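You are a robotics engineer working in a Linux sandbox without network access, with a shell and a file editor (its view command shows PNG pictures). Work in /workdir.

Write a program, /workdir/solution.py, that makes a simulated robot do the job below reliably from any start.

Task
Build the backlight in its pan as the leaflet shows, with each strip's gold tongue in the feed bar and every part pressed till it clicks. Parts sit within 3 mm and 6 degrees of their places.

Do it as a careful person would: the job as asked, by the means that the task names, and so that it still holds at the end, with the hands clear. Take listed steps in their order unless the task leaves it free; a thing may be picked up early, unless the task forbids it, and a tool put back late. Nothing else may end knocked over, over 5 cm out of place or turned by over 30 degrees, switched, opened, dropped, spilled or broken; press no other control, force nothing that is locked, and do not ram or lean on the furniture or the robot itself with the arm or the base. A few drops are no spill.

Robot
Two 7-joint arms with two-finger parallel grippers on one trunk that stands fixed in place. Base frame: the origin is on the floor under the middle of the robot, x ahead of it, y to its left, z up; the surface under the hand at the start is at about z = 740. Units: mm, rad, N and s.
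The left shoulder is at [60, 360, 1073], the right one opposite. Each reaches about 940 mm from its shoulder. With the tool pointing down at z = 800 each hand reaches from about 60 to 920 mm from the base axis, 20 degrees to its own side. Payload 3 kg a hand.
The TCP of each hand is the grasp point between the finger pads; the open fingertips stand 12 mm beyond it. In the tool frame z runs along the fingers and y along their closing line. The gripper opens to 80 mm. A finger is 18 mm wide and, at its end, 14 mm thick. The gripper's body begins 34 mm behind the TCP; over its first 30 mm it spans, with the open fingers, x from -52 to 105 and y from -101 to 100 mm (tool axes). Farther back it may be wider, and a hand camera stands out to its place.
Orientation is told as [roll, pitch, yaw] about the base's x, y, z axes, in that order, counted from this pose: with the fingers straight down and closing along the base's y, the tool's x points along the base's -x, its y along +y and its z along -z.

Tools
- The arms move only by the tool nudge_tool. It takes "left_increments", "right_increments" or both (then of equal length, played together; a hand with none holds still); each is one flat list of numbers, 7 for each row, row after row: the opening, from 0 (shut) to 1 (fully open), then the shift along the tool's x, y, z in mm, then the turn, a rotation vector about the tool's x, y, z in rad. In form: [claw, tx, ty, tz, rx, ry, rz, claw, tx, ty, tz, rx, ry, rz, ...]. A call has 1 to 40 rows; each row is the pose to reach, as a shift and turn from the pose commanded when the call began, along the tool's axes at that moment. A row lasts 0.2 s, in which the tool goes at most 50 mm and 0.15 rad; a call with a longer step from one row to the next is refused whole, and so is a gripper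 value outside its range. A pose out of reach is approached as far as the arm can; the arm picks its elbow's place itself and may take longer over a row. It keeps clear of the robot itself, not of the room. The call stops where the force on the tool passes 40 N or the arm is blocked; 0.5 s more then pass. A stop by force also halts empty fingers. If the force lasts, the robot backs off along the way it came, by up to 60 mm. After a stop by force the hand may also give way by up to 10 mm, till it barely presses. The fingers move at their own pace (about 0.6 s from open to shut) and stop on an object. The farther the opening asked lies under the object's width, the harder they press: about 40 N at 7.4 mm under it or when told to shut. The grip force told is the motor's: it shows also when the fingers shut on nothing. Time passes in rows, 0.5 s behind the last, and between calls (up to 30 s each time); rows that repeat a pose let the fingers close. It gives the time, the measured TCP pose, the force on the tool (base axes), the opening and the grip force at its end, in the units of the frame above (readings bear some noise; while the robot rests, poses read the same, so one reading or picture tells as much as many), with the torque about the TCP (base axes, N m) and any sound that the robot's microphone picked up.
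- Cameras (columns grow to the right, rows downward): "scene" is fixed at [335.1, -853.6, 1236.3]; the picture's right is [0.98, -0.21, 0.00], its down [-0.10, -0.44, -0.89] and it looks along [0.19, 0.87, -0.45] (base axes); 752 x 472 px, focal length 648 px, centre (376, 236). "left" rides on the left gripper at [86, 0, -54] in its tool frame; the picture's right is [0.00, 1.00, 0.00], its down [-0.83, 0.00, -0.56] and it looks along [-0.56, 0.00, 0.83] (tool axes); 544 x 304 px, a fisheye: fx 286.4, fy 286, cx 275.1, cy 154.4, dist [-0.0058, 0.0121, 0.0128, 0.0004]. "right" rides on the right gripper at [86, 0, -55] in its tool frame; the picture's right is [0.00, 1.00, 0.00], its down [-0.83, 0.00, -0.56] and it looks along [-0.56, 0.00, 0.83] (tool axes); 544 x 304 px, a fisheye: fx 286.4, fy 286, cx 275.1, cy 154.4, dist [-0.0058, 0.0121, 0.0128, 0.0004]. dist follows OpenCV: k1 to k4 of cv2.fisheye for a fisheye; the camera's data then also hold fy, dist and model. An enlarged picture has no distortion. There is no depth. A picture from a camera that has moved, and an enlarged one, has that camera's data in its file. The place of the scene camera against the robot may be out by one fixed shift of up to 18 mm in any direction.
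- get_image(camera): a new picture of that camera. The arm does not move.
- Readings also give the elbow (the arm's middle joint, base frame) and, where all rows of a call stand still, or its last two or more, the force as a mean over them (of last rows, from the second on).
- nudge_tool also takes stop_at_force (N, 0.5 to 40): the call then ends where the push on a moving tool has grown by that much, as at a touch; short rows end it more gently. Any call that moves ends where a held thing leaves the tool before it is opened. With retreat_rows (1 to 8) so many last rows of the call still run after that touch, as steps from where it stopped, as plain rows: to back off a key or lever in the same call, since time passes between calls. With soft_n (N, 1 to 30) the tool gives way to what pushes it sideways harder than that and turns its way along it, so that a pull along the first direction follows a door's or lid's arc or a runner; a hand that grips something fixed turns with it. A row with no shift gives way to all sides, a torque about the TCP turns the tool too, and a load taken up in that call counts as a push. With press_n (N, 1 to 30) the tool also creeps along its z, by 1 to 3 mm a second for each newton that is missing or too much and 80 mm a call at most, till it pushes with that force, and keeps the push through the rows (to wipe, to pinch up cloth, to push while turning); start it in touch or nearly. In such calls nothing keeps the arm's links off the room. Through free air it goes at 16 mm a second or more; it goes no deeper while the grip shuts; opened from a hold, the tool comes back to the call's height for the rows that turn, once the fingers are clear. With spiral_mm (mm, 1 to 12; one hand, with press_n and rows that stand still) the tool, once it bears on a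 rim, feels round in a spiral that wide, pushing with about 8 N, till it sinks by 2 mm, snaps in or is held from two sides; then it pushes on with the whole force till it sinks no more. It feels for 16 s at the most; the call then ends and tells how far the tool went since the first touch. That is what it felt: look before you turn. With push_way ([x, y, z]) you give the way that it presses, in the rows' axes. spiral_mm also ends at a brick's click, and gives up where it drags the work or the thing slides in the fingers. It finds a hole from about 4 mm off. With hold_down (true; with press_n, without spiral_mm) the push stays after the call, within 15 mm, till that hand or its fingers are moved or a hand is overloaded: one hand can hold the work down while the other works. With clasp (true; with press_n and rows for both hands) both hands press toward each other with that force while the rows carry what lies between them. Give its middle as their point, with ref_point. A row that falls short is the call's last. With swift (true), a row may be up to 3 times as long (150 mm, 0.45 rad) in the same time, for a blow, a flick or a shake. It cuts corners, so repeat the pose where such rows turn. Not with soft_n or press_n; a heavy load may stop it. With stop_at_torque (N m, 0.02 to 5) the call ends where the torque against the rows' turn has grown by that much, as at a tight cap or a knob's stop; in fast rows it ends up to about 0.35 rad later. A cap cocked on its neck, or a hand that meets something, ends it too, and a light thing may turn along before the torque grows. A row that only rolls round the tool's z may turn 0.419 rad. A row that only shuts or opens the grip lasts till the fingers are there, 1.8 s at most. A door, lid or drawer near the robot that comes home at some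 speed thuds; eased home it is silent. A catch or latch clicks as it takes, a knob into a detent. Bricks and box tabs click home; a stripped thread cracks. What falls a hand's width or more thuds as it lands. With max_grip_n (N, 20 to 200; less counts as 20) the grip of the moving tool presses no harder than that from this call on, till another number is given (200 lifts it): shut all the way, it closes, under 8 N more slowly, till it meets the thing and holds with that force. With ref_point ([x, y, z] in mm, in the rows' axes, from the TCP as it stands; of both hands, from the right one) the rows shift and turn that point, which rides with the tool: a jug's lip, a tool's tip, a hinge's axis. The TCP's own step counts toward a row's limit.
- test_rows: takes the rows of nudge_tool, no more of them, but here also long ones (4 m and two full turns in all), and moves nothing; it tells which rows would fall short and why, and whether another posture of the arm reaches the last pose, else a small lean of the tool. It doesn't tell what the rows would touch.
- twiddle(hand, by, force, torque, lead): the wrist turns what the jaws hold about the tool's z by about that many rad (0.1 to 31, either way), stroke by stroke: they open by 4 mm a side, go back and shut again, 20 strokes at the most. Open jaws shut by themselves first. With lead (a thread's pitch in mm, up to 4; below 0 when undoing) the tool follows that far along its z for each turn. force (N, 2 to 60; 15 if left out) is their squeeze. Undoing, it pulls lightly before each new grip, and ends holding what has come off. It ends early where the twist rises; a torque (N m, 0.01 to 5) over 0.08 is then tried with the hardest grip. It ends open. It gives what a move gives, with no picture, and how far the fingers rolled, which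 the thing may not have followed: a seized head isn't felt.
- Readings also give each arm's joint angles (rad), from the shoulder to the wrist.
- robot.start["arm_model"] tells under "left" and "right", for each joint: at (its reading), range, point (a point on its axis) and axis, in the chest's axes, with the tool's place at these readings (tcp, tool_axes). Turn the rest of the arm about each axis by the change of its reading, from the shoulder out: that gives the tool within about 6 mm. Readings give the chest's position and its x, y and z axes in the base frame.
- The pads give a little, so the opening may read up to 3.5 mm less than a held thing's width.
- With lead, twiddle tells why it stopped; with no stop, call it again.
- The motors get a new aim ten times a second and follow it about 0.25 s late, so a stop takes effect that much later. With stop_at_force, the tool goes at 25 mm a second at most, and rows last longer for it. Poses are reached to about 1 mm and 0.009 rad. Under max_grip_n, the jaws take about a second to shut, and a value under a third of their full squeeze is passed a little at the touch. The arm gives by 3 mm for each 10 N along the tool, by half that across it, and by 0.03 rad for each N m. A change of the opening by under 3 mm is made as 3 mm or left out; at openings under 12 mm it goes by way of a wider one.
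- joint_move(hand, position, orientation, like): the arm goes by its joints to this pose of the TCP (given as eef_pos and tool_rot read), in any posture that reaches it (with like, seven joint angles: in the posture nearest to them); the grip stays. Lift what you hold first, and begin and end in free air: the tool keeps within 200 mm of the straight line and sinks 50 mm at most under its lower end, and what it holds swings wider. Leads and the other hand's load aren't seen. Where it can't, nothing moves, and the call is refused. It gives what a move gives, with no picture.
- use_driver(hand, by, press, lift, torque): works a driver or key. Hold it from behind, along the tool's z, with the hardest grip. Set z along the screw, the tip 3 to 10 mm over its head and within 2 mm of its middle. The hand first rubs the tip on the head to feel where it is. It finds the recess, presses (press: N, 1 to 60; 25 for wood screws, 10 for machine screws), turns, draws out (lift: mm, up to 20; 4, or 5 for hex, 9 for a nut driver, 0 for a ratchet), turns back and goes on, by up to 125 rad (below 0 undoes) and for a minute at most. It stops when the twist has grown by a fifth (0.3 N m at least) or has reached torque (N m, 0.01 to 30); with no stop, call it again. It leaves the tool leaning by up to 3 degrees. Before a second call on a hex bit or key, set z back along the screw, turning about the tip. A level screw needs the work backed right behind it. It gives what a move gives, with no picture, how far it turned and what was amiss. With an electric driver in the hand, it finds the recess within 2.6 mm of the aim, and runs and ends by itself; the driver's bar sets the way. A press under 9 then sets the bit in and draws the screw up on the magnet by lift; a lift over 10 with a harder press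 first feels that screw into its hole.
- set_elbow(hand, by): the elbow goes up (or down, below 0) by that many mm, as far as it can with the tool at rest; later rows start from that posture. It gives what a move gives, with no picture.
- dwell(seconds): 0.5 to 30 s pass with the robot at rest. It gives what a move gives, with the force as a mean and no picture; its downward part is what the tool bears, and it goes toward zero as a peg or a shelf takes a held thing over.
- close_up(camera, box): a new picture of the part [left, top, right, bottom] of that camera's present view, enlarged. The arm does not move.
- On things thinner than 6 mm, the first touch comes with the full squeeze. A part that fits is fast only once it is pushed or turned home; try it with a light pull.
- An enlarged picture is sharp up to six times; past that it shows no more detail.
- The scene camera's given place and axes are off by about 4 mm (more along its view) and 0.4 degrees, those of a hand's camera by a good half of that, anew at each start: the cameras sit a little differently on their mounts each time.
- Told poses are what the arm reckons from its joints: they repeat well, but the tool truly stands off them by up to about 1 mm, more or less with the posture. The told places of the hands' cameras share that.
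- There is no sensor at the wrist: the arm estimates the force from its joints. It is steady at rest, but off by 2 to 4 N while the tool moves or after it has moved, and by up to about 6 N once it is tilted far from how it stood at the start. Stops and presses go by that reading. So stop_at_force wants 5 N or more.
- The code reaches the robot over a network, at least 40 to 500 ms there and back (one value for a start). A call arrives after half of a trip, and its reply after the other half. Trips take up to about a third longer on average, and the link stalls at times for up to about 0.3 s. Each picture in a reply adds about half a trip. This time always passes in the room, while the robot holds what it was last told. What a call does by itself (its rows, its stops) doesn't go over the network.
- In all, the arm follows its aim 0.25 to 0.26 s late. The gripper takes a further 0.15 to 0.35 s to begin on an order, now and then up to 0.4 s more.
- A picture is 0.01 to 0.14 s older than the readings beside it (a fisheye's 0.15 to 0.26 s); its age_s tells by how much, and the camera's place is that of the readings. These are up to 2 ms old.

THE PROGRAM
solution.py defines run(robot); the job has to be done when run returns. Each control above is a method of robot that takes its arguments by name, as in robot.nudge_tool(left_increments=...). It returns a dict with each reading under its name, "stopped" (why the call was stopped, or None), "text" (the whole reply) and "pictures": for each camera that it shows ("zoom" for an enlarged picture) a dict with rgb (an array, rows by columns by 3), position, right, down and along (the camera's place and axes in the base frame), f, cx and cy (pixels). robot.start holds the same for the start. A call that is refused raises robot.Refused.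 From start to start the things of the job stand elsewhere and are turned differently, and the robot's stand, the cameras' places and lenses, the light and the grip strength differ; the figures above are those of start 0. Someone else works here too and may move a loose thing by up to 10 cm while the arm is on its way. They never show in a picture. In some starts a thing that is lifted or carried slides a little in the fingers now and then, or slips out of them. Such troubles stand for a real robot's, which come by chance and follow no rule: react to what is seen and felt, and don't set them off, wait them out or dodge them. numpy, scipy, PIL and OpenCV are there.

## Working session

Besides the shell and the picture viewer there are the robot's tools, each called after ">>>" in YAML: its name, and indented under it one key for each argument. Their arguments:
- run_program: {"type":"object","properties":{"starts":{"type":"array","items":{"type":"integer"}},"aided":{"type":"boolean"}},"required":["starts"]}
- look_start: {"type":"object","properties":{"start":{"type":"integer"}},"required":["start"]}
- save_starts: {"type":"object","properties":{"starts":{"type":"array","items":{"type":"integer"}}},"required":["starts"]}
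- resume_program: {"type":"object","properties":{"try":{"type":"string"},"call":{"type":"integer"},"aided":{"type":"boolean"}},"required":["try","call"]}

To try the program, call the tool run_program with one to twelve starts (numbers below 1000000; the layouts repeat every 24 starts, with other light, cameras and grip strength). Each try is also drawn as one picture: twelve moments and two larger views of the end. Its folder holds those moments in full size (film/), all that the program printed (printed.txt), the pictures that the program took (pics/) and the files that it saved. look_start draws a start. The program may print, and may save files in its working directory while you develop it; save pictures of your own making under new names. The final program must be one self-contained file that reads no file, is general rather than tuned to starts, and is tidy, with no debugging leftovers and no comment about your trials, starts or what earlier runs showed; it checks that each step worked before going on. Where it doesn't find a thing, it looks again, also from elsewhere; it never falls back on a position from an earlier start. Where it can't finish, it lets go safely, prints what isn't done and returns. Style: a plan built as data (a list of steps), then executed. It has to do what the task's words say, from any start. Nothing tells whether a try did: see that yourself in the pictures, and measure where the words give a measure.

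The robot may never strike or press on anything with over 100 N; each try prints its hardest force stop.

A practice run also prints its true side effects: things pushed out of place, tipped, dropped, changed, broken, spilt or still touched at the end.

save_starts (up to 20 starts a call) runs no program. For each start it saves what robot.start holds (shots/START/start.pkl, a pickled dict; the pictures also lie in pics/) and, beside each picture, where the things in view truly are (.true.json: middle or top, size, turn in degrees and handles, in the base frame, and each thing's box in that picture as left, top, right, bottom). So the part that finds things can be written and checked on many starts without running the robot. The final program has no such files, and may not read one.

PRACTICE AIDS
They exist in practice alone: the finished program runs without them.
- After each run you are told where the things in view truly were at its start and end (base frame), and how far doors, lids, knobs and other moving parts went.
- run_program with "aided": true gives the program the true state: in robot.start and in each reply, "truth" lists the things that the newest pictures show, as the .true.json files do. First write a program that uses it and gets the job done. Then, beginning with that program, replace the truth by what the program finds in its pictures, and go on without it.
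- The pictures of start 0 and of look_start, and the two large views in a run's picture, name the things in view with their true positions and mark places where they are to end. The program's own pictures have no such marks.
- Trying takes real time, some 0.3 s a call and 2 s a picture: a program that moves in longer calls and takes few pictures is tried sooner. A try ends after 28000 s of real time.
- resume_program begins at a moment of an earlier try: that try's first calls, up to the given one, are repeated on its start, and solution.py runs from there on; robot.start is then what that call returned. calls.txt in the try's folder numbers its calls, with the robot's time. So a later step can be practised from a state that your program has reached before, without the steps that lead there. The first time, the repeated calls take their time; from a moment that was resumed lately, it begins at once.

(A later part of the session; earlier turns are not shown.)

>>> run_program:
  starts: [360,369,362]
  aided: true

```text
start 360: the program ran to its end; ended at 718 s after 449 calls; force stops 0; side effects: none; picture: runs/073_start360/film.png
truly, at the start (base frame, mm): green feed bar middle [469.0, 40.0, 769.0], turned 0.0 degrees; short light strip middle [639.0, 104.0, 768.0], turned 0.0 degrees; short light strip middle [639.0, 150.0, 768.0], turned -180.0 degrees; short light strip middle [639.0, 196.0, 768.0], turned 0.0 degrees; short light strip middle [639.0, -284.0, 768.0], turned -180.0 degrees; white support pin middle [450.0, -289.0, 760.0], turned -145.0 degrees; white support pin middle [503.0, 43.0, 763.0], turned 81.0 degrees; white support pin middle [443.0, -80.0, 763.0], turned 1.0 degrees; white support pin middle [512.0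, -132.0, 763.0], turned 133.0 degrees; white support pin middle [472.0, -364.0, 763.0], turned -75.0 degrees; black end rail middle [637.0, -332.0, 758.0], turned -90.0 degrees; black end rail middle [637.0, -378.0, 758.0], turned -90.0 degrees; green polish jar middle [472.0, 262.0, 769.0], turned -90.0 degrees; red screen brush middle [468.0, 322.0, 785.0], turned -90.0 degrees; backlight pan middle [635.0, -90.0, 765.0], turned -90.0 degrees; blue screen spray middle [472.0, -440.0, 795.0], turned -90.0 degrees
truly, at the end (base frame, mm): green feed bar middle [636.0, -50.0, 769.0], turned -90.0 degrees; short light strip middle [639.0, 104.0, 768.0], turned 0.0 degrees; short light strip middle [639.0, 150.0, 768.0], turned -180.0 degrees; short light strip middle [639.0, 196.0, 768.0], turned 0.0 degrees; short light strip middle [639.0, -284.0, 768.0], turned -180.0 degrees; white support pin middle [450.0, -289.0, 760.0], turned -145.0 degrees; white support pin middle [503.0, 43.0, 763.0], turned 81.0 degrees; white support pin middle [443.0, -80.0, 763.0], turned 1.0 degrees; white support pin middle [512.0, -132.0, 763.0], turned 133.0 degrees; white support pin middle [472.0, -364.0, 763.0], turned -75.0 degrees; black end rail middle [637.0, -332.0, 758.0], turned -90.0 degrees; black end rail middle [637.0, -378.0, 758.0], turned -90.0 degrees; backlight pan middle [635.0, -89.0, 765.0], turned -90.0 degrees; green job board middle [707.0, -90.0, 752.0], turned -90.0 degrees; backlight leaflet middle [882.0, -90.0, 885.0], turned -90.0 degrees; red screen brush middle [468.0, 322.0, 785.0], turned -90.0 degrees
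(0, 0) [([0.3, 126.5, 13.9], 0)]
(0, 1.0) [([0.2, 125.3, 13.9], 0)]
(0, -1.0) [([0.2, 125.2, 13.9], 0)]
(1, 0) [([0.3, 125.5, 13.9], 0)]
(0.7, -1.4) [([1.0, 125.1, 13.9], 0)]
(-0.7, 1.4) [([0.6, 126.6, 13.9], 0)]
(0, -2) [([0.5, 125.4, 13.9], 0)]
(0, 0) [([0.4, 125.4, 13.9], 0)]
seated 0 real 763 cpu 22

start 369: the program ran to its end; ended at 954 s after 539 calls; force stops 0; side effects: none; picture: runs/073_start369/film.png
truly, at the start (base frame, mm): green feed bar middle [519.0, 190.0, 769.0], turned 0.0 degrees; short light strip middle [689.0, 254.0, 768.0], turned 0.0 degrees; short light strip middle [689.0, 300.0, 768.0], turned 180.0 degrees; short light strip middle [689.0, 346.0, 768.0], turned 0.0 degrees; short light strip middle [689.0, -134.0, 768.0], turned 180.0 degrees; white support pin middle [554.0, -37.0, 763.0], turned 97.0 degrees; white support pin middle [546.0, -83.0, 763.0], turned -39.0 degrees; white support pin middle [488.0, 25.0, 763.0], turned -128.0 degrees; white support pin middle [536.0, -188.0, 763.0], turned 76.0 degrees; white support pin middle [565.0, -221.0, 763.0], turned -11.0 degrees; black end rail middle [685.0, -172.0, 758.0], turned 83.0 degrees; black end rail middle [696.0, -228.0, 758.0], turned -94.0 degrees; green polish jar middle [522.0, 412.0, 769.0], turned -90.0 degrees; red screen brush middle [518.0, 472.0, 785.0], turned -90.0 degrees; blue screen spray middle [522.0, -290.0, 795.0], turned -90.0 degrees; yellow swab tube middle [518.0, -348.0, 780.0], turned -90.0 degrees
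truly, at the end (base frame, mm): green feed bar middle [685.0, 99.0, 769.0], turned 90.0 degrees; short light strip middle [689.0, 254.0, 768.0], turned 0.0 degrees; short light strip middle [689.0, 300.0, 768.0], turned 180.0 degrees; short light strip middle [689.0, 346.0, 768.0], turned 0.0 degrees; short light strip middle [689.0, -134.0, 768.0], turned 180.0 degrees; white support pin middle [554.0, -37.0, 763.0], turned 97.0 degrees; white support pin middle [546.0, -83.0, 763.0], turned -39.0 degrees; white support pin middle [488.0, 25.0, 763.0], turned -128.0 degrees; white support pin middle [536.0, -188.0, 763.0], turned 76.0 degrees; white support pin middle [565.0, -221.0, 763.0], turned -11.0 degrees; black end rail middle [685.0, -172.0, 758.0], turned 83.0 degrees; black end rail middle [696.0, -228.0, 758.0], turned -94.0 degrees; backlight pan middle [685.0, 61.0, 765.0], turned -90.0 degrees; green job board middle [757.0, 60.0, 752.0], turned -90.0 degrees; backlight leaflet middle [932.0, 60.0, 885.0], turned -90.0 degrees; green polish jar middle [522.0, 412.0, 769.0], turned -90.0 degrees
(0, 0) [([-0.2, 125.8, 13.7], 0)]
(0, 1.0) [([-0.4, 125.4, 13.7], 0)]
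lay the fingers met something on their way down to the feed bar
(0, -1.0) [([-0.1, 125.1, 13.7], 0)]
lay the fingers met something on their way down to the feed bar
(1, 0) [([-0.2, 125.1, 13.7], 0)]
(0.7, -1.4) [([-0.6, 125.0, 13.7], 0)]
lay the fingers met something on their way down to the feed bar
(-0.7, 1.4) [([-0.3, 125.1, 13.7], 0)]
(0, -2) [([-0.2, 125.1, 13.7], 0)]
lay the fingers met something on their way down to the feed bar
(0, 0) [([-0.1, 125.3, 13.7], 0)]
seated 0 real 986 cpu 32

start 362: the program ran to its end; ended at 1016 s after 545 calls; force stops 0; side effects: none; picture: runs/073_start362/film.png
truly, at the start (base frame, mm): green feed bar middle [319.0, 40.0, 769.0], turned 0.0 degrees; short light strip middle [489.0, 104.0, 768.0], turned 0.0 degrees; short light strip middle [489.0, 150.0, 768.0], turned 180.0 degrees; short light strip middle [489.0, 196.0, 768.0], turned 0.0 degrees; short light strip middle [489.0, -284.0, 768.0], turned 180.0 degrees; white support pin middle [288.0, -9.0, 763.0], turned -94.0 degrees; white support pin middle [359.0, -244.0, 763.0], turned -108.0 degrees; white support pin middle [375.0, -360.0, 763.0], turned 87.0 degrees; white support pin middle [350.0, -144.0, 763.0], turned 156.0 degrees; white support pin middle [266.0, -224.0, 746.0], turned 88.0 degrees; black end rail middle [487.0, -332.0, 758.0], turned -90.0 degrees; black end rail middle [565.0, -369.0, 758.0], turned 94.0 degrees; orange dust blower middle [632.0, -455.0, 792.0], turned -90.0 degrees; backlight pan middle [485.0, -90.0, 765.0], turned -90.0 degrees; green job board middle [557.0, -90.0, 752.0], turned -90.0 degrees; purple screen cloth middle [463.0, -500.0, 759.0], its own corners [[395.0, -409.0, 759.0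], [468.0, -492.0, 741.0], [516.0, -546.0, 741.0], [491.0, -397.0, 740.0]], 24% lying open
truly, at the end (base frame, mm): green feed bar middle [485.0, 37.0, 766.0], turned -90.0 degrees; short light strip middle [489.0, 104.0, 768.0], turned 0.0 degrees; short light strip middle [489.0, 150.0, 768.0], turned 180.0 degrees; short light strip middle [489.0, 196.0, 768.0], turned 0.0 degrees; short light strip middle [489.0, -284.0, 768.0], turned 180.0 degrees; white support pin middle [288.0, -9.0, 763.0], turned -94.0 degrees; white support pin middle [359.0, -244.0, 763.0], turned -108.0 degrees; white support pin middle [375.0, -360.0, 763.0], turned 87.0 degrees; white support pin middle [350.0, -144.0, 763.0], turned 156.0 degrees; white support pin middle [266.0, -224.0, 746.0], turned 88.0 degrees; black end rail middle [487.0, -332.0, 758.0], turned -90.0 degrees; black end rail middle [565.0, -369.0, 758.0], turned 94.0 degrees; blue screen spray middle [322.0, -440.0, 795.0], turned -90.0 degrees; purple screen cloth middle [463.0, -500.0, 759.0], its own corners [[395.0, -409.0, 759.0], [468.0, -492.0, 741.0], [516.0, -546.0, 741.0], [491.0, -397.0, 740.0]], 24% lying open; orange dust blower middle [632.0, -455.0, 792.0], turned -90.0 degrees; yellow swab tube middle [318.0, -498.0, 780.0], turned -90.0 degrees
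(0, 0) [([-0.4, 125.6, 13.2], 0)]
lay the fingers met something on their way down to the feed bar
(0, 1.0) [([-0.5, 126.8, 13.2], 0)]
lay the fingers met something on their way down to the feed bar
(0, -1.0) [([-0.5, 124.4, 13.2], 0)]
lay the fingers met something on their way down to the feed bar
(1, 0) [([-0.5, 126.1, 13.2], 0)]
lay the fingers met something on their way down to the feed bar
(0.7, -1.4) the right arm was stopped in row 13 (right hand): the held thing left the tool; the commanded pose is now the measured one
(-0.7, 1.4) [([-0.4, 127.1, 13.2], 0)]
(0, -2) [([-0.5, 125.9, 13.2], 0)]
(0, 0) [([-0.6, 126.7, 13.2], 0)]
lay the fingers met something on their way down to the feed bar
seated 0 real 1041 cpu 38
```

```bash
cd /workdir && for r in $(ls -d runs/* | tail -3); do echo $r; grep -E " down | hold |option" $r/log.txt | awk '/option/{printf "%s %s|", $4,$5} /hold/{printf "h%s ", $NF} /down/{print "down",$4,$NF}'; done
```

```text
runs/073_start360
7.35 right|h0.9 down 2.86 False
57.23 right|5.71 right|h0.84 down 5.52 False
h0.86 down 3.33 False
48.83 right|5.71 right|h0.86 down 3.37 False
60.11 right|5.71 right|h0.86 down 3.28 False
52.77 right|5.71 right|h0.82 down 2.39 False
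50.32 right|5.72 right|h0.87 down 20.92 False
h0.87 down 2.84 False
59.8 right|5.72 right|h0.86 down 7.2 False
h0.86 down 2.98 False
57.33 right|5.72 right|h0.84 down 2.77 False
56.33 right|runs/073_start362
6.27 right|h0.84 down 3.03 False
62.37 right|12.81 left|6.33 left|h0.84 down 3.45 False
61.04 left|14.24 right|6.33 right|h0.85 down 5.66 False
h0.83 down 2.91 False
62.37 right|14.96 left|6.33 left|h0.85 down 2.72 False
61.04 left|50.68 right|6.42 left|h0.86 down 5.81 False
h0.87 down 2.95 False
56.54 left|5.7 left|h0.77 down 6.87 False
h0.8 down 4.19 False
58.88 left|5.7 left|h0.82 down 3.94 False
61.04 left|runs/073_start369
6.48 left|h0.82 down 3.34 False
59.29 left|5.7 left|h0.81 down 3.31 False
61.2 left|13.84 left|6.63 left|h0.86 down 3.22 False
62.83 left|14.22 left|6.33 left|h0.84 down 3.29 False
60.27 left|5.7 left|h0.84 down 5.55 False
h0.83 down 3.31 False
61.2 left|18.31 left|6.33 left|h0.86 down 5.64 False
h0.83 down 3.33 False
57.08 left|5.7 left|h0.83 down 3.25 False
61.2 left|15.54 left|6.33 left|h0.83 down 3.0 False
57.52 left|
```

```bash
cd /workdir && ./final.sh && cp solution.py final_074.py && cp -r src src_074 && grep -n -E "LOG|DEBUG|_last" solution.py; diff final_064.py solution.py | grep -c '^[<>]'
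```

```text
unused set()
1792 lines
162
```

```bash
cd /workdir && cmp solution.py final_074.py && echo same && wc solution.py && ls
```

```text
same
 1791 10982 85744 solution.py
L.sh
S.sh
__pycache__
base.py
build.sh
cal.pkl
cal0.py
conv
cr.py
ctx.sh
dev.py
dims.py
e1.py
e10.py
e2.py
e3.py
e4.py
e5.py
e6.py
e7.py
e8.py
e9.py
ed.py
ff.py
final.sh
final_031.py
final_040.py
final_047.py
final_048.py
final_064.py
final_074.py
fv.py
lg.sh
mkres.py
mkres2.py
mkslow.py
nm.py
o1.txt
o2.txt
p1.py
p2.py
p3.py
p4.py
p5.py
p6.py
p_survey.py
pics
q.py
rails.sh
runs
sh.py
shots
shp.py
solution.py
src
src_014
src_016
src_017
src_018
src_022
src_030
src_034
src_039
src_040
src_047
src_048
src_053
src_061
src_064
src_074
st2.py
st3.py
st4.py
st5.py
st6.py
st7.pkl
st7.py
st8.pkl
st8.py
st9.py
start0
stats.py
sweep.py
t1.py
t10.py
t11.py
t12.py
t13.py
t14.py
t15.py
t16.py
t17.py
t18.py
t19.py
t2.py
t20.py
t21.py
t22.py
t23.py
t24.py
t25.py
t26.py
t27.py
t28.py
t29.py
t3.py
t30.py
t31.py
t32.py
t33.py
t34.py
t36.py
t37.py
t38.py
t4.py
t40.py
t41.py
t42.py
t5.py
t6.py
t7.py
t8.py
t9.py
todev.py
tt.py
vis.py
x_askew.py
x_bar.py
x_bar2.py
x_barloop.py
x_chan.py
x_drop.py
x_drop2.py
x_drop3.py
x_edge.py
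x_flip.py
x_ledge.py
x_onstrip.py
x_pins.py
x_post.py
x_probe.py
x_rails.py
x_rel.py
x_res.py
zs.py
```

>>> run_program:
  starts: [370,371,372,374,375,376,377,378,379,380,386,397]

```text
start 370: the program ran to its end; ended at 877 s after 448 calls; force stops 0; side effects: none; picture: runs/074_start370/film.png
truly, at the start (base frame, mm): green feed bar middle [369.0, 40.0, 769.0], turned 0.0 degrees; short light strip middle [539.0, 104.0, 768.0], turned 0.0 degrees; short light strip middle [539.0, 150.0, 768.0], turned 180.0 degrees; short light strip middle [539.0, 196.0, 768.0], turned 0.0 degrees; short light strip middle [539.0, -284.0, 768.0], turned 180.0 degrees; white support pin middle [404.0, -93.0, 763.0], turned -139.0 degrees; white support pin middle [397.0, -192.0, 763.0], turned -164.0 degrees; white support pin middle [343.0, -230.0, 763.0], turned 123.0 degrees; white support pin middle [340.0, -94.0, 763.0], turned 116.0 degrees; white support pin middle [390.0, -119.0, 758.0], turned 113.0 degrees; black end rail middle [537.0, -332.0, 758.0], turned -90.0 degrees; black end rail middle [537.0, -378.0, 758.0], turned -90.0 degrees; screen care caddy middle [552.0, 335.0, 755.0], turned -90.0 degrees; green polish jar middle [372.0, 262.0, 769.0], turned -90.0 degrees; red screen brush middle [368.0, 322.0, 785.0], turned -90.0 degrees; caddy leaflet middle [797.0, 440.0, 873.0], turned -90.0 degrees
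truly, at the end (base frame, mm): green feed bar middle [535.0, 36.0, 765.0], turned -90.0 degrees; short light strip middle [462.0, -92.0, 768.0], turned -90.0 degrees; short light strip middle [606.0, -92.0, 768.0], turned -90.0 degrees; short light strip middle [510.0, -92.0, 768.0], turned -90.0 degrees; short light strip middle [558.0, -92.0, 768.0], turned -90.0 degrees; white support pin middle [487.0, -15.0, 768.0], turned -152.0 degrees; white support pin middle [582.0, -175.0, 768.0], turned -164.0 degrees; white support pin middle [534.0, -95.0, 768.0], turned 121.0 degrees; white support pin middle [583.0, -15.0, 768.0], turned 117.0 degrees; white support pin middle [486.0, -175.0, 768.0], turned 5.0 degrees; black end rail middle [535.0, 62.0, 776.0], turned -90.0 degrees; black end rail middle [534.0, -241.0, 776.0], turned 90.0 degrees; blue screen spray middle [372.0, -440.0, 795.0], turned -90.0 degrees; yellow swab tube middle [368.0, -498.0, 780.0], turned -90.0 degrees; red screen brush middle [368.0, 322.0, 785.0], turned -90.0 degrees; grey replacement remote middle [437.0, 555.0, 749.0], turned 2.0 degrees
end rail at (0, -152) of the pan: the right arm was stopped in row 6 (right hand): the held thing left the tool; the commanded pose is now the measured one
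Every part has clicked home.

start 371: the program ran to its end; ended at 707 s after 397 calls; force stops 0; side effects: none; picture: runs/074_start371/film.png
truly, at the start (base frame, mm): green feed bar middle [519.0, 40.0, 769.0], turned 0.0 degrees; short light strip middle [689.0, 104.0, 768.0], turned 0.0 degrees; short light strip middle [689.0, 150.0, 768.0], turned -180.0 degrees; short light strip middle [689.0, 196.0, 768.0], turned 0.0 degrees; short light strip middle [689.0, -284.0, 768.0], turned -180.0 degrees; white support pin middle [497.0, -153.0, 763.0], turned -30.0 degrees; white support pin middle [550.0, -35.0, 763.0], turned -6.0 degrees; white support pin middle [491.0, -303.0, 763.0], turned -159.0 degrees; white support pin middle [558.0, -108.0, 763.0], turned 172.0 degrees; white support pin middle [516.0, -374.0, 763.0], turned -138.0 degrees; black end rail middle [687.0, -332.0, 758.0], turned -90.0 degrees; black end rail middle [687.0, -378.0, 758.0], turned -90.0 degrees; green polish jar middle [522.0, 262.0, 769.0], turned -90.0 degrees; blue screen spray middle [522.0, -440.0, 795.0], turned -90.0 degrees; red screen brush middle [518.0, 322.0, 785.0], turned -90.0 degrees; yellow swab tube middle [518.0, -498.0, 780.0], turned -90.0 degrees
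truly, at the end (base frame, mm): green feed bar middle [685.0, 37.0, 765.0], turned 90.0 degrees; short light strip middle [613.0, -91.0, 768.0], turned -90.0 degrees; short light strip middle [661.0, -91.0, 768.0], turned -90.0 degrees; short light strip middle [709.0, -92.0, 768.0], turned -90.0 degrees; short light strip middle [757.0, -92.0, 768.0], turned -90.0 degrees; white support pin middle [733.0, -175.0, 768.0], turned -31.0 degrees; white support pin middle [685.0, -94.0, 768.0], turned 9.0 degrees; white support pin middle [637.0, -14.0, 768.0], turned -156.0 degrees; white support pin middle [733.0, -15.0, 768.0], turned 172.0 degrees; white support pin middle [637.0, -174.0, 768.0], turned 157.0 degrees; black end rail middle [685.0, 62.0, 776.0], turned -90.0 degrees; black end rail middle [684.0, -241.0, 776.0], turned -90.0 degrees; yellow swab tube middle [518.0, -498.0, 780.0], turned -90.0 degrees; blue screen spray middle [522.0, -440.0, 795.0], turned -90.0 degrees; red screen brush middle [518.0, 322.0, 785.0], turned -90.0 degrees; grey replacement remote middle [587.0, 555.0, 749.0], turned 2.0 degrees
Every part has clicked home.

start 372: the program ran to its end; ended at 691 s after 378 calls; force stops 0; side effects: none; picture: runs/074_start372/film.png
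truly, at the start (base frame, mm): green feed bar middle [369.0, 140.0, 769.0], turned 0.0 degrees; short light strip middle [539.0, 204.0, 768.0], turned 0.0 degrees; short light strip middle [539.0, 250.0, 768.0], turned -180.0 degrees; short light strip middle [539.0, 296.0, 768.0], turned 0.0 degrees; short light strip middle [539.0, -184.0, 768.0], turned -180.0 degrees; white support pin middle [406.0, -104.0, 763.0], turned 84.0 degrees; white support pin middle [382.0, -168.0, 763.0], turned -114.0 degrees; white support pin middle [342.0, -10.0, 763.0], turned 113.0 degrees; white support pin middle [406.0, 30.0, 763.0], turned 9.0 degrees; white support pin middle [377.0, 2.0, 763.0], turned 18.0 degrees; black end rail middle [537.0, -232.0, 758.0], turned -90.0 degrees; black end rail middle [537.0, -278.0, 758.0], turned -90.0 degrees; backlight pan middle [535.0, 10.0, 765.0], turned -90.0 degrees; screen care caddy middle [552.0, 435.0, 755.0], turned -90.0 degrees; green job board middle [607.0, 10.0, 752.0], turned -90.0 degrees; backlight leaflet middle [782.0, 10.0, 885.0], turned -90.0 degrees
truly, at the end (base frame, mm): green feed bar middle [535.0, 137.0, 765.0], turned 90.0 degrees; short light strip middle [511.0, 9.0, 768.0], turned -90.0 degrees; short light strip middle [559.0, 9.0, 768.0], turned -90.0 degrees; short light strip middle [607.0, 9.0, 768.0], turned -90.0 degrees; short light strip middle [463.0, 9.0, 768.0], turned -90.0 degrees; white support pin middle [582.0, -74.0, 768.0], turned 86.0 degrees; white support pin middle [486.0, -74.0, 768.0], turned -98.0 degrees; white support pin middle [535.0, 6.0, 768.0], turned 114.0 degrees; white support pin middle [583.0, 86.0, 768.0], turned 10.0 degrees; white support pin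 middle [487.0, 86.0, 768.0], turned -27.0 degrees; black end rail middle [535.0, 162.0, 776.0], turned -90.0 degrees; black end rail middle [534.0, -141.0, 776.0], turned 90.0 degrees; red screen brush middle [368.0, 422.0, 785.0], turned -90.0 degrees; yellow swab tube middle [368.0, -398.0, 780.0], turned -90.0 degrees; blue screen spray middle [372.0, -340.0, 795.0], turned -90.0 degrees; green polish jar middle [372.0, 362.0, 769.0], turned -90.0 degrees
Every part has clicked home.

start 374: the program ran to its end; ended at 843 s after 392 calls; force stops 0; side effects: none; picture: runs/074_start374/film.png
truly, at the start (base frame, mm): green feed bar middle [469.0, 140.0, 769.0], turned 0.0 degrees; short light strip middle [639.0, 204.0, 768.0], turned 0.0 degrees; short light strip middle [639.0, 250.0, 768.0], turned -180.0 degrees; short light strip middle [639.0, 296.0, 768.0], turned 0.0 degrees; short light strip middle [639.0, -184.0, 768.0], turned -180.0 degrees; white support pin middle [500.0, 74.0, 763.0], turned 43.0 degrees; white support pin middle [452.0, -111.0, 763.0], turned 104.0 degrees; white support pin middle [468.0, -283.0, 763.0], turned 53.0 degrees; white support pin middle [439.0, -23.0, 763.0], turned -43.0 degrees; white support pin middle [452.0, -82.0, 763.0], turned 60.0 degrees; black end rail middle [716.0, -240.0, 758.0], turned -88.0 degrees; black end rail middle [622.0, -280.0, 758.0], turned 93.0 degrees; green polish jar middle [472.0, 362.0, 769.0], turned -90.0 degrees; red screen brush middle [468.0, 422.0, 785.0], turned -90.0 degrees; orange dust blower middle [782.0, -355.0, 792.0], turned -90.0 degrees; blue screen spray middle [472.0, -340.0, 795.0], turned -90.0 degrees
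truly, at the end (base frame, mm): green feed bar middle [634.0, 137.0, 765.0], turned 90.0 degrees; short light strip middle [563.0, 9.0, 768.0], turned -90.0 degrees; short light strip middle [659.0, 9.0, 768.0], turned -90.0 degrees; short light strip middle [707.0, 9.0, 768.0], turned -90.0 degrees; short light strip middle [611.0, 9.0, 768.0], turned -90.0 degrees; white support pin middle [682.0, 86.0, 768.0], turned 60.0 degrees; white support pin middle [586.0, 86.0, 768.0], turned 120.0 degrees; white support pin middle [587.0, -74.0, 768.0], turned 130.0 degrees; white support pin middle [683.0, -74.0, 768.0], turned -43.0 degrees; white support pin middle [635.0, 6.0, 768.0], turned 14.0 degrees; black end rail middle [635.0, -141.0, 776.0], turned -90.0 degrees; black end rail middle [634.0, 162.0, 776.0], turned 90.0 degrees; red screen brush middle [468.0, 422.0, 785.0], turned -90.0 degrees; yellow swab tube middle [468.0, -398.0, 780.0], turned -90.0 degrees; blue screen spray middle [472.0, -340.0, 795.0], turned -90.0 degrees; green polish jar middle [472.0, 362.0, 769.0], turned -90.0 degrees
Every part has clicked home.

start 375: the program ran to its end; ended at 894 s after 451 calls; force stops 0; side effects: none; picture: runs/074_start375/film.png
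truly, at the start (base frame, mm): green feed bar middle [419.0, 40.0, 769.0], turned 0.0 degrees; short light strip middle [589.0, 104.0, 768.0], turned 0.0 degrees; short light strip middle [589.0, 150.0, 768.0], turned -180.0 degrees; short light strip middle [589.0, 196.0, 768.0], turned 0.0 degrees; short light strip middle [589.0, -284.0, 768.0], turned -180.0 degrees; white support pin middle [384.0, -214.0, 763.0], turned -179.0 degrees; white support pin middle [411.0, -205.0, 763.0], turned -87.0 degrees; white support pin middle [456.0, -384.0, 763.0], turned 126.0 degrees; white support pin middle [434.0, -83.0, 763.0], turned 38.0 degrees; white support pin middle [461.0, -234.0, 763.0], turned 136.0 degrees; black end rail middle [587.0, -332.0, 758.0], turned -90.0 degrees; black end rail middle [587.0, -378.0, 758.0], turned -90.0 degrees; blue screen spray middle [422.0, -440.0, 795.0], turned -90.0 degrees; backlight pan middle [585.0, -90.0, 765.0], turned -90.0 degrees; screen care caddy middle [602.0, 335.0, 755.0], turned -90.0 degrees; purple screen cloth middle [563.0, -500.0, 759.0], its own corners [[495.0, -409.0, 759.0], [568.0, -491.0, 741.0], [616.0, -545.0, 741.0], [592.0, -397.0, 740.0]], 24% lying open
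truly, at the end (base frame, mm): green feed bar middle [584.0, 37.0, 765.0], turned -90.0 degrees; short light strip middle [657.0, -91.0, 768.0], turned -90.0 degrees; short light strip middle [513.0, -91.0, 768.0], turned -90.0 degrees; short light strip middle [609.0, -91.0, 768.0], turned -90.0 degrees; short light strip middle [561.0, -91.0, 768.0], turned -90.0 degrees; white support pin middle [585.0, -94.0, 768.0], turned -179.0 degrees; white support pin middle [537.0, -14.0, 768.0], turned -67.0 degrees; white support pin middle [537.0, -174.0, 768.0], turned 40.0 degrees; white support pin middle [633.0, -14.0, 768.0], turned 38.0 degrees; white support pin middle [633.0, -174.0, 768.0], turned 136.0 degrees; black end rail middle [585.0, -241.0, 776.0], turned -90.0 degrees; black end rail middle [584.0, 62.0, 776.0], turned -90.0 degrees; blue screen spray middle [422.0, -440.0, 795.0], turned -90.0 degrees; yellow swab tube middle [418.0, -498.0, 780.0], turned -90.0 degrees; red screen brush middle [418.0, 322.0, 785.0], turned -90.0 degrees; grey replacement remote middle [487.0, 555.0, 749.0], turned 2.0 degrees
support pin at (-48, 75) of the pan: the right arm was stopped in row 10 (right hand): the held thing left the tool; the commanded pose is now the measured one
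end rail at (0, 152) of the pan: the end rail is no longer where it was seen
Every part has clicked home.

start 376: the program ran to its end; ended at 764 s after 380 calls; force stops 0; side effects: none; picture: runs/074_start376/film.png
truly, at the start (base frame, mm): green feed bar middle [419.0, 90.0, 769.0], turned 0.0 degrees; short light strip middle [589.0, 154.0, 768.0], turned 0.0 degrees; short light strip middle [589.0, 200.0, 768.0], turned -180.0 degrees; short light strip middle [589.0, 246.0, 768.0], turned 0.0 degrees; short light strip middle [589.0, -234.0, 768.0], turned -180.0 degrees; white support pin middle [387.0, -314.0, 763.0], turned -148.0 degrees; white support pin middle [462.0, -292.0, 763.0], turned 171.0 degrees; white support pin middle [453.0, -336.0, 763.0], turned 168.0 degrees; white support pin middle [442.0, -49.0, 763.0], turned 7.0 degrees; white support pin middle [412.0, -33.0, 763.0], turned 161.0 degrees; black end rail middle [587.0, -282.0, 758.0], turned -90.0 degrees; black end rail middle [587.0, -328.0, 758.0], turned -90.0 degrees; blue screen spray middle [422.0, -390.0, 795.0], turned -90.0 degrees; yellow swab tube middle [418.0, -448.0, 780.0], turned -90.0 degrees; purple screen cloth middle [563.0, -450.0, 759.0], its own corners [[495.0, -359.0, 759.0], [568.0, -441.0, 741.0], [616.0, -495.0, 741.0], [592.0, -347.0, 740.0]], 24% lying open; screen care caddy middle [602.0, 385.0, 755.0], turned -90.0 degrees
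truly, at the end (base frame, mm): green feed bar middle [584.0, 87.0, 765.0], turned -90.0 degrees; short light strip middle [561.0, -41.0, 768.0], turned -90.0 degrees; short light strip middle [513.0, -41.0, 768.0], turned -90.0 degrees; short light strip middle [657.0, -41.0, 768.0], turned -90.0 degrees; short light strip middle [609.0, -41.0, 768.0], turned -90.0 degrees; white support pin middle [536.0, 36.0, 768.0], turned -84.0 degrees; white support pin middle [585.0, -44.0, 768.0], turned 154.0 degrees; white support pin middle [537.0, -124.0, 768.0], turned 138.0 degrees; white support pin middle [632.0, 36.0, 768.0], turned 9.0 degrees; white support pin middle [633.0, -124.0, 768.0], turned 163.0 degrees; black end rail middle [584.0, 112.0, 776.0], turned -90.0 degrees; black end rail middle [585.0, -191.0, 776.0], turned -90.0 degrees; yellow swab tube middle [418.0, -448.0, 780.0], turned -90.0 degrees; blue screen spray middle [422.0, -390.0, 795.0], turned -90.0 degrees; red screen brush middle [418.0, 372.0, 785.0], turned -90.0 degrees; green polish jar middle [422.0, 312.0, 769.0], turned -90.0 degrees
Every part has clicked home.

start 377: the program ran to its end; ended at 754 s after 393 calls; force stops 0; side effects: none; picture: runs/074_start377/film.png
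truly, at the start (base frame, mm): green feed bar middle [419.0, 40.0, 769.0], turned 0.0 degrees; short light strip middle [589.0, 104.0, 768.0], turned 0.0 degrees; short light strip middle [589.0, 150.0, 768.0], turned 180.0 degrees; short light strip middle [589.0, 196.0, 768.0], turned 0.0 degrees; short light strip middle [589.0, -284.0, 768.0], turned 180.0 degrees; white support pin middle [388.0, 59.0, 763.0], turned -114.0 degrees; white support pin middle [419.0, -80.0, 763.0], turned -137.0 degrees; white support pin middle [461.0, -54.0, 763.0], turned -88.0 degrees; white support pin middle [384.0, -87.0, 763.0], turned 110.0 degrees; white support pin middle [427.0, -347.0, 763.0], turned 137.0 degrees; black end rail middle [587.0, -332.0, 758.0], turned -90.0 degrees; black end rail middle [587.0, -378.0, 758.0], turned -90.0 degrees; blue screen spray middle [422.0, -440.0, 795.0], turned -90.0 degrees; green polish jar middle [422.0, 262.0, 769.0], turned -90.0 degrees; yellow swab tube middle [418.0, -498.0, 780.0], turned -90.0 degrees; purple screen cloth middle [563.0, -500.0, 759.0], its own corners [[495.0, -409.0, 759.0], [568.0, -492.0, 741.0], [616.0, -546.0, 741.0], [591.0, -397.0, 740.0]], 24% lying open
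truly, at the end (base frame, mm): green feed bar middle [585.0, 36.0, 765.0], turned -90.0 degrees; short light strip middle [513.0, -92.0, 768.0], turned -90.0 degrees; short light strip middle [657.0, -92.0, 768.0], turned -90.0 degrees; short light strip middle [609.0, -92.0, 768.0], turned -90.0 degrees; short light strip middle [561.0, -92.0, 768.0], turned -90.0 degrees; white support pin middle [537.0, -15.0, 768.0], turned -114.0 degrees; white support pin middle [632.0, -175.0, 768.0], turned -135.0 degrees; white support pin middle [633.0, -15.0, 768.0], turned -85.0 degrees; white support pin middle [585.0, -95.0, 768.0], turned 110.0 degrees; white support pin middle [536.0, -175.0, 768.0], turned 95.0 degrees; black end rail middle [585.0, 62.0, 776.0], turned -90.0 degrees; black end rail middle [584.0, -241.0, 776.0], turned 90.0 degrees; blue screen spray middle [422.0, -440.0, 795.0], turned -90.0 degrees; yellow swab tube middle [418.0, -498.0, 780.0], turned -90.0 degrees; red screen brush middle [418.0, 322.0, 785.0], turned -90.0 degrees; grey replacement remote middle [487.0, 555.0, 749.0], turned 2.0 degrees
Every part has clicked home.

start 378: the program ran to its end; ended at 701 s after 390 calls; force stops 0; side effects: none; picture: runs/074_start378/film.png
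truly, at the start (base frame, mm): green feed bar middle [319.0, 140.0, 769.0], turned 0.0 degrees; short light strip middle [489.0, 204.0, 768.0], turned 0.0 degrees; short light strip middle [489.0, 250.0, 768.0], turned -180.0 degrees; short light strip middle [489.0, 296.0, 768.0], turned 0.0 degrees; short light strip middle [489.0, -184.0, 768.0], turned -180.0 degrees; white support pin middle [319.0, 7.0, 763.0], turned -4.0 degrees; white support pin middle [342.0, -103.0, 763.0], turned -137.0 degrees; white support pin middle [319.0, -249.0, 763.0], turned 68.0 degrees; white support pin middle [371.0, -253.0, 763.0], turned -162.0 degrees; white support pin middle [304.0, -75.0, 763.0], turned 130.0 degrees; black end rail middle [487.0, -232.0, 758.0], turned -90.0 degrees; black end rail middle [487.0, -278.0, 758.0], turned -90.0 degrees; backlight leaflet middle [732.0, 10.0, 885.0], turned -90.0 degrees; orange dust blower middle [632.0, -355.0, 792.0], turned -90.0 degrees; green job board middle [557.0, 10.0, 752.0], turned -90.0 degrees; backlight pan middle [485.0, 10.0, 765.0], turned -90.0 degrees
truly, at the end (base frame, mm): green feed bar middle [485.0, 136.0, 765.0], turned 90.0 degrees; short light strip middle [413.0, 8.0, 768.0], turned -90.0 degrees; short light strip middle [509.0, 8.0, 768.0], turned -90.0 degrees; short light strip middle [557.0, 8.0, 768.0], turned -90.0 degrees; short light strip middle [461.0, 8.0, 768.0], turned -90.0 degrees; white support pin middle [485.0, 5.0, 768.0], turned -49.0 degrees; white support pin middle [533.0, 85.0, 768.0], turned -136.0 degrees; white support pin middle [436.0, -75.0, 768.0], turned 113.0 degrees; white support pin middle [532.0, -75.0, 768.0], turned -172.0 degrees; white support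 pin middle [437.0, 85.0, 768.0], turned 116.0 degrees; black end rail middle [485.0, 162.0, 776.0], turned -90.0 degrees; black end rail middle [484.0, -141.0, 776.0], turned -90.0 degrees; red screen brush middle [318.0, 422.0, 785.0], turned -90.0 degrees; yellow swab tube middle [318.0, -398.0, 780.0], turned -90.0 degrees; blue screen spray middle [322.0, -340.0, 795.0], turned -90.0 degrees; green polish jar middle [322.0, 362.0, 769.0], turned -90.0 degrees
Every part has clicked home.

start 379: the program ran to its end; ended at 926 s after 481 calls; force stops 0; side effects: none; picture: runs/074_start379/film.png
truly, at the start (base frame, mm): green feed bar middle [519.0, 140.0, 769.0], turned 0.0 degrees; short light strip middle [689.0, 204.0, 768.0], turned 0.0 degrees; short light strip middle [689.0, 250.0, 768.0], turned 180.0 degrees; short light strip middle [689.0, 296.0, 768.0], turned 0.0 degrees; short light strip middle [689.0, -184.0, 768.0], turned 180.0 degrees; white support pin middle [507.0, 10.0, 763.0], turned -168.0 degrees; white support pin middle [563.0, 116.0, 763.0], turned 121.0 degrees; white support pin middle [560.0, 60.0, 763.0], turned -174.0 degrees; white support pin middle [536.0, -233.0, 763.0], turned -61.0 degrees; white support pin middle [559.0, -12.0, 763.0], turned -33.0 degrees; black end rail middle [687.0, -232.0, 758.0], turned -90.0 degrees; black end rail middle [687.0, -278.0, 758.0], turned -90.0 degrees; green polish jar middle [522.0, 362.0, 769.0], turned -90.0 degrees; red screen brush middle [518.0, 422.0, 785.0], turned -90.0 degrees; backlight pan middle [685.0, 10.0, 765.0], turned -90.0 degrees; green job board middle [757.0, 10.0, 752.0], turned -90.0 degrees
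truly, at the end (base frame, mm): green feed bar middle [685.0, 135.0, 765.0], turned 90.0 degrees; short light strip middle [661.0, 7.0, 768.0], turned -90.0 degrees; short light strip middle [709.0, 7.0, 768.0], turned -90.0 degrees; short light strip middle [757.0, 7.0, 768.0], turned -90.0 degrees; short light strip middle [613.0, 7.0, 768.0], turned -90.0 degrees; white support pin middle [637.0, 84.0, 768.0], turned 173.0 degrees; white support pin middle [733.0, 84.0, 768.0], turned 123.0 degrees; white support pin middle [685.0, 4.0, 768.0], turned -173.0 degrees; white support pin middle [637.0, -76.0, 768.0], turned -15.0 degrees; white support pin middle [733.0, -76.0, 768.0], turned -32.0 degrees; black end rail middle [685.0, 161.0, 776.0], turned -90.0 degrees; black end rail middle [685.0, -142.0, 776.0], turned -90.0 degrees; red screen brush middle [518.0, 422.0, 785.0], turned -90.0 degrees; yellow swab tube middle [518.0, -398.0, 780.0], turned -90.0 degrees; blue screen spray middle [522.0, -340.0, 795.0], turned -90.0 degrees; green polish jar middle [522.0, 362.0, 769.0], turned -90.0 degrees
light strip at (24, -2) of the pan: the left arm was stopped in row 17 (left hand): the held thing left the tool; the commanded pose is now the measured one
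Every part has clicked home.

start 380: the program ran to its end; ended at 802 s after 380 calls; force stops 0; side effects: none; picture: runs/074_start380/film.png
truly, at the start (base frame, mm): green feed bar middle [419.0, 90.0, 769.0], turned 0.0 degrees; short light strip middle [589.0, 154.0, 768.0], turned 0.0 degrees; short light strip middle [589.0, 200.0, 768.0], turned 180.0 degrees; short light strip middle [589.0, 246.0, 768.0], turned 0.0 degrees; short light strip middle [589.0, -234.0, 768.0], turned 180.0 degrees; white support pin middle [425.0, 214.0, 763.0], turned -115.0 degrees; white support pin middle [467.0, -282.0, 763.0], turned -90.0 degrees; white support pin middle [390.0, -233.0, 763.0], turned -101.0 degrees; white support pin middle [396.0, -283.0, 763.0], turned 175.0 degrees; white support pin middle [387.0, -337.0, 763.0], turned -165.0 degrees; black end rail middle [587.0, -282.0, 758.0], turned -90.0 degrees; black end rail middle [587.0, -328.0, 758.0], turned -90.0 degrees; blue screen spray middle [422.0, -390.0, 795.0], turned -90.0 degrees; yellow swab tube middle [418.0, -448.0, 780.0], turned -90.0 degrees; purple screen cloth middle [563.0, -450.0, 759.0], its own corners [[495.0, -359.0, 759.0], [568.0, -442.0, 741.0], [616.0, -496.0, 741.0], [591.0, -347.0, 740.0]], 24% lying open; orange dust blower middle [732.0, -405.0, 792.0], turned -90.0 degrees
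truly, at the end (base frame, mm): green feed bar middle [585.0, 86.0, 765.0], turned -90.0 degrees; short light strip middle [513.0, -42.0, 768.0], turned -90.0 degrees; short light strip middle [609.0, -42.0, 768.0], turned -90.0 degrees; short light strip middle [657.0, -42.0, 768.0], turned -90.0 degrees; short light strip middle [561.0, -42.0, 768.0], turned -90.0 degrees; white support pin middle [633.0, 35.0, 768.0], turned -154.0 degrees; white support pin middle [633.0, -125.0, 768.0], turned -106.0 degrees; white support pin middle [585.0, -45.0, 768.0], turned -101.0 degrees; white support pin middle [537.0, 35.0, 768.0], turned 116.0 degrees; white support pin middle [537.0, -125.0, 768.0], turned -104.0 degrees; black end rail middle [585.0, 112.0, 776.0], turned -90.0 degrees; black end rail middle [585.0, -191.0, 776.0], turned 90.0 degrees; yellow swab tube middle [418.0, -448.0, 780.0], turned -90.0 degrees; blue screen spray middle [422.0, -390.0, 795.0], turned -90.0 degrees; red screen brush middle [418.0, 372.0, 785.0], turned -90.0 degrees; green polish jar middle [422.0, 312.0, 769.0], turned -90.0 degrees
Every part has clicked home.

start 386: the program ran to its end; ended at 799 s after 443 calls; force stops 0; side effects: none; picture: runs/074_start386/film.png
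truly, at the start (base frame, mm): green feed bar middle [319.0, 40.0, 769.0], turned 0.0 degrees; short light strip middle [489.0, 104.0, 768.0], turned 0.0 degrees; short light strip middle [489.0, 150.0, 768.0], turned -180.0 degrees; short light strip middle [489.0, 196.0, 768.0], turned 0.0 degrees; short light strip middle [489.0, -284.0, 768.0], turned -180.0 degrees; white support pin middle [288.0, -9.0, 763.0], turned -94.0 degrees; white support pin middle [359.0, -244.0, 763.0], turned -108.0 degrees; white support pin middle [375.0, -360.0, 763.0], turned 87.0 degrees; white support pin middle [350.0, -144.0, 763.0], turned 156.0 degrees; white support pin middle [266.0, -224.0, 746.0], turned 88.0 degrees; black end rail middle [487.0, -332.0, 758.0], turned -90.0 degrees; black end rail middle [565.0, -369.0, 758.0], turned 94.0 degrees; backlight pan middle [485.0, -90.0, 765.0], turned -90.0 degrees; green job board middle [557.0, -90.0, 752.0], turned -90.0 degrees; blue screen spray middle [322.0, -440.0, 795.0], turned -90.0 degrees; backlight leaflet middle [732.0, -90.0, 885.0], turned -90.0 degrees
truly, at the end (base frame, mm): green feed bar middle [485.0, 37.0, 765.0], turned -90.0 degrees; short light strip middle [413.0, -91.0, 768.0], turned -90.0 degrees; short light strip middle [461.0, -91.0, 768.0], turned -90.0 degrees; short light strip middle [557.0, -92.0, 768.0], turned -90.0 degrees; short light strip middle [509.0, -91.0, 768.0], turned -90.0 degrees; white support pin middle [485.0, -94.0, 768.0], turned -79.0 degrees; white support pin middle [532.0, -175.0, 768.0], turned -108.0 degrees; white support pin middle [437.0, -14.0, 768.0], turned 72.0 degrees; white support pin middle [533.0, -15.0, 768.0], turned 153.0 degrees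; white support pin middle [436.0, -174.0, 768.0], turned -94.0 degrees; black end rail middle [485.0, 62.0, 776.0], turned -90.0 degrees; black end rail middle [484.0, -241.0, 776.0], turned 90.0 degrees; blue screen spray middle [322.0, -440.0, 795.0], turned -90.0 degrees; yellow swab tube middle [318.0, -498.0, 780.0], turned -90.0 degrees; red screen brush middle [318.0, 322.0, 785.0], turned -90.0 degrees; grey replacement remote middle [387.0, 555.0, 749.0], turned 2.0 degrees
Every part has clicked home.

start 397: the program ran to its end; ended at 920 s after 446 calls; force stops 0; side effects: none; picture: runs/074_start397/film.png
truly, at the start (base frame, mm): green feed bar middle [519.0, 40.0, 769.0], turned 0.0 degrees; short light strip middle [689.0, 104.0, 768.0], turned 0.0 degrees; short light strip middle [689.0, 150.0, 768.0], turned -180.0 degrees; short light strip middle [689.0, 196.0, 768.0], turned 0.0 degrees; short light strip middle [689.0, -284.0, 768.0], turned -180.0 degrees; white support pin middle [543.0, -339.0, 763.0], turned 23.0 degrees; white support pin middle [543.0, -149.0, 763.0], turned 107.0 degrees; white support pin middle [554.0, -375.0, 763.0], turned -3.0 degrees; white support pin middle [514.0, -92.0, 763.0], turned 95.0 degrees; white support pin middle [470.0, -315.0, 746.0], turned -147.0 degrees; black end rail middle [687.0, -332.0, 758.0], turned -90.0 degrees; black end rail middle [687.0, -378.0, 758.0], turned -90.0 degrees; blue screen spray middle [522.0, -440.0, 795.0], turned -90.0 degrees; green polish jar middle [522.0, 262.0, 769.0], turned -90.0 degrees; yellow swab tube middle [518.0, -498.0, 780.0], turned -90.0 degrees; red screen brush middle [518.0, 322.0, 785.0], turned -90.0 degrees
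truly, at the end (base frame, mm): green feed bar middle [684.0, 37.0, 765.0], turned 90.0 degrees; short light strip middle [613.0, -91.0, 768.0], turned -90.0 degrees; short light strip middle [661.0, -91.0, 768.0], turned -90.0 degrees; short light strip middle [709.0, -91.0, 768.0], turned -90.0 degrees; short light strip middle [757.0, -91.0, 768.0], turned -90.0 degrees; white support pin middle [733.0, -174.0, 768.0], turned -6.0 degrees; white support pin middle [732.0, -14.0, 768.0], turned 107.0 degrees; white support pin middle [636.0, -14.0, 768.0], turned -31.0 degrees; white support pin middle [685.0, -94.0, 768.0], turned 140.0 degrees; white support pin middle [637.0, -174.0, 768.0], turned -3.0 degrees; black end rail middle [684.0, 62.0, 776.0], turned -90.0 degrees; black end rail middle [685.0, -241.0, 776.0], turned 90.0 degrees; yellow swab tube middle [518.0, -498.0, 780.0], turned -90.0 degrees; blue screen spray middle [522.0, -440.0, 795.0], turned -90.0 degrees; red screen brush middle [518.0, 322.0, 785.0], turned -90.0 degrees; grey replacement remote middle [587.0, 555.0, 749.0], turned 2.0 degrees
Every part has clicked home.
```

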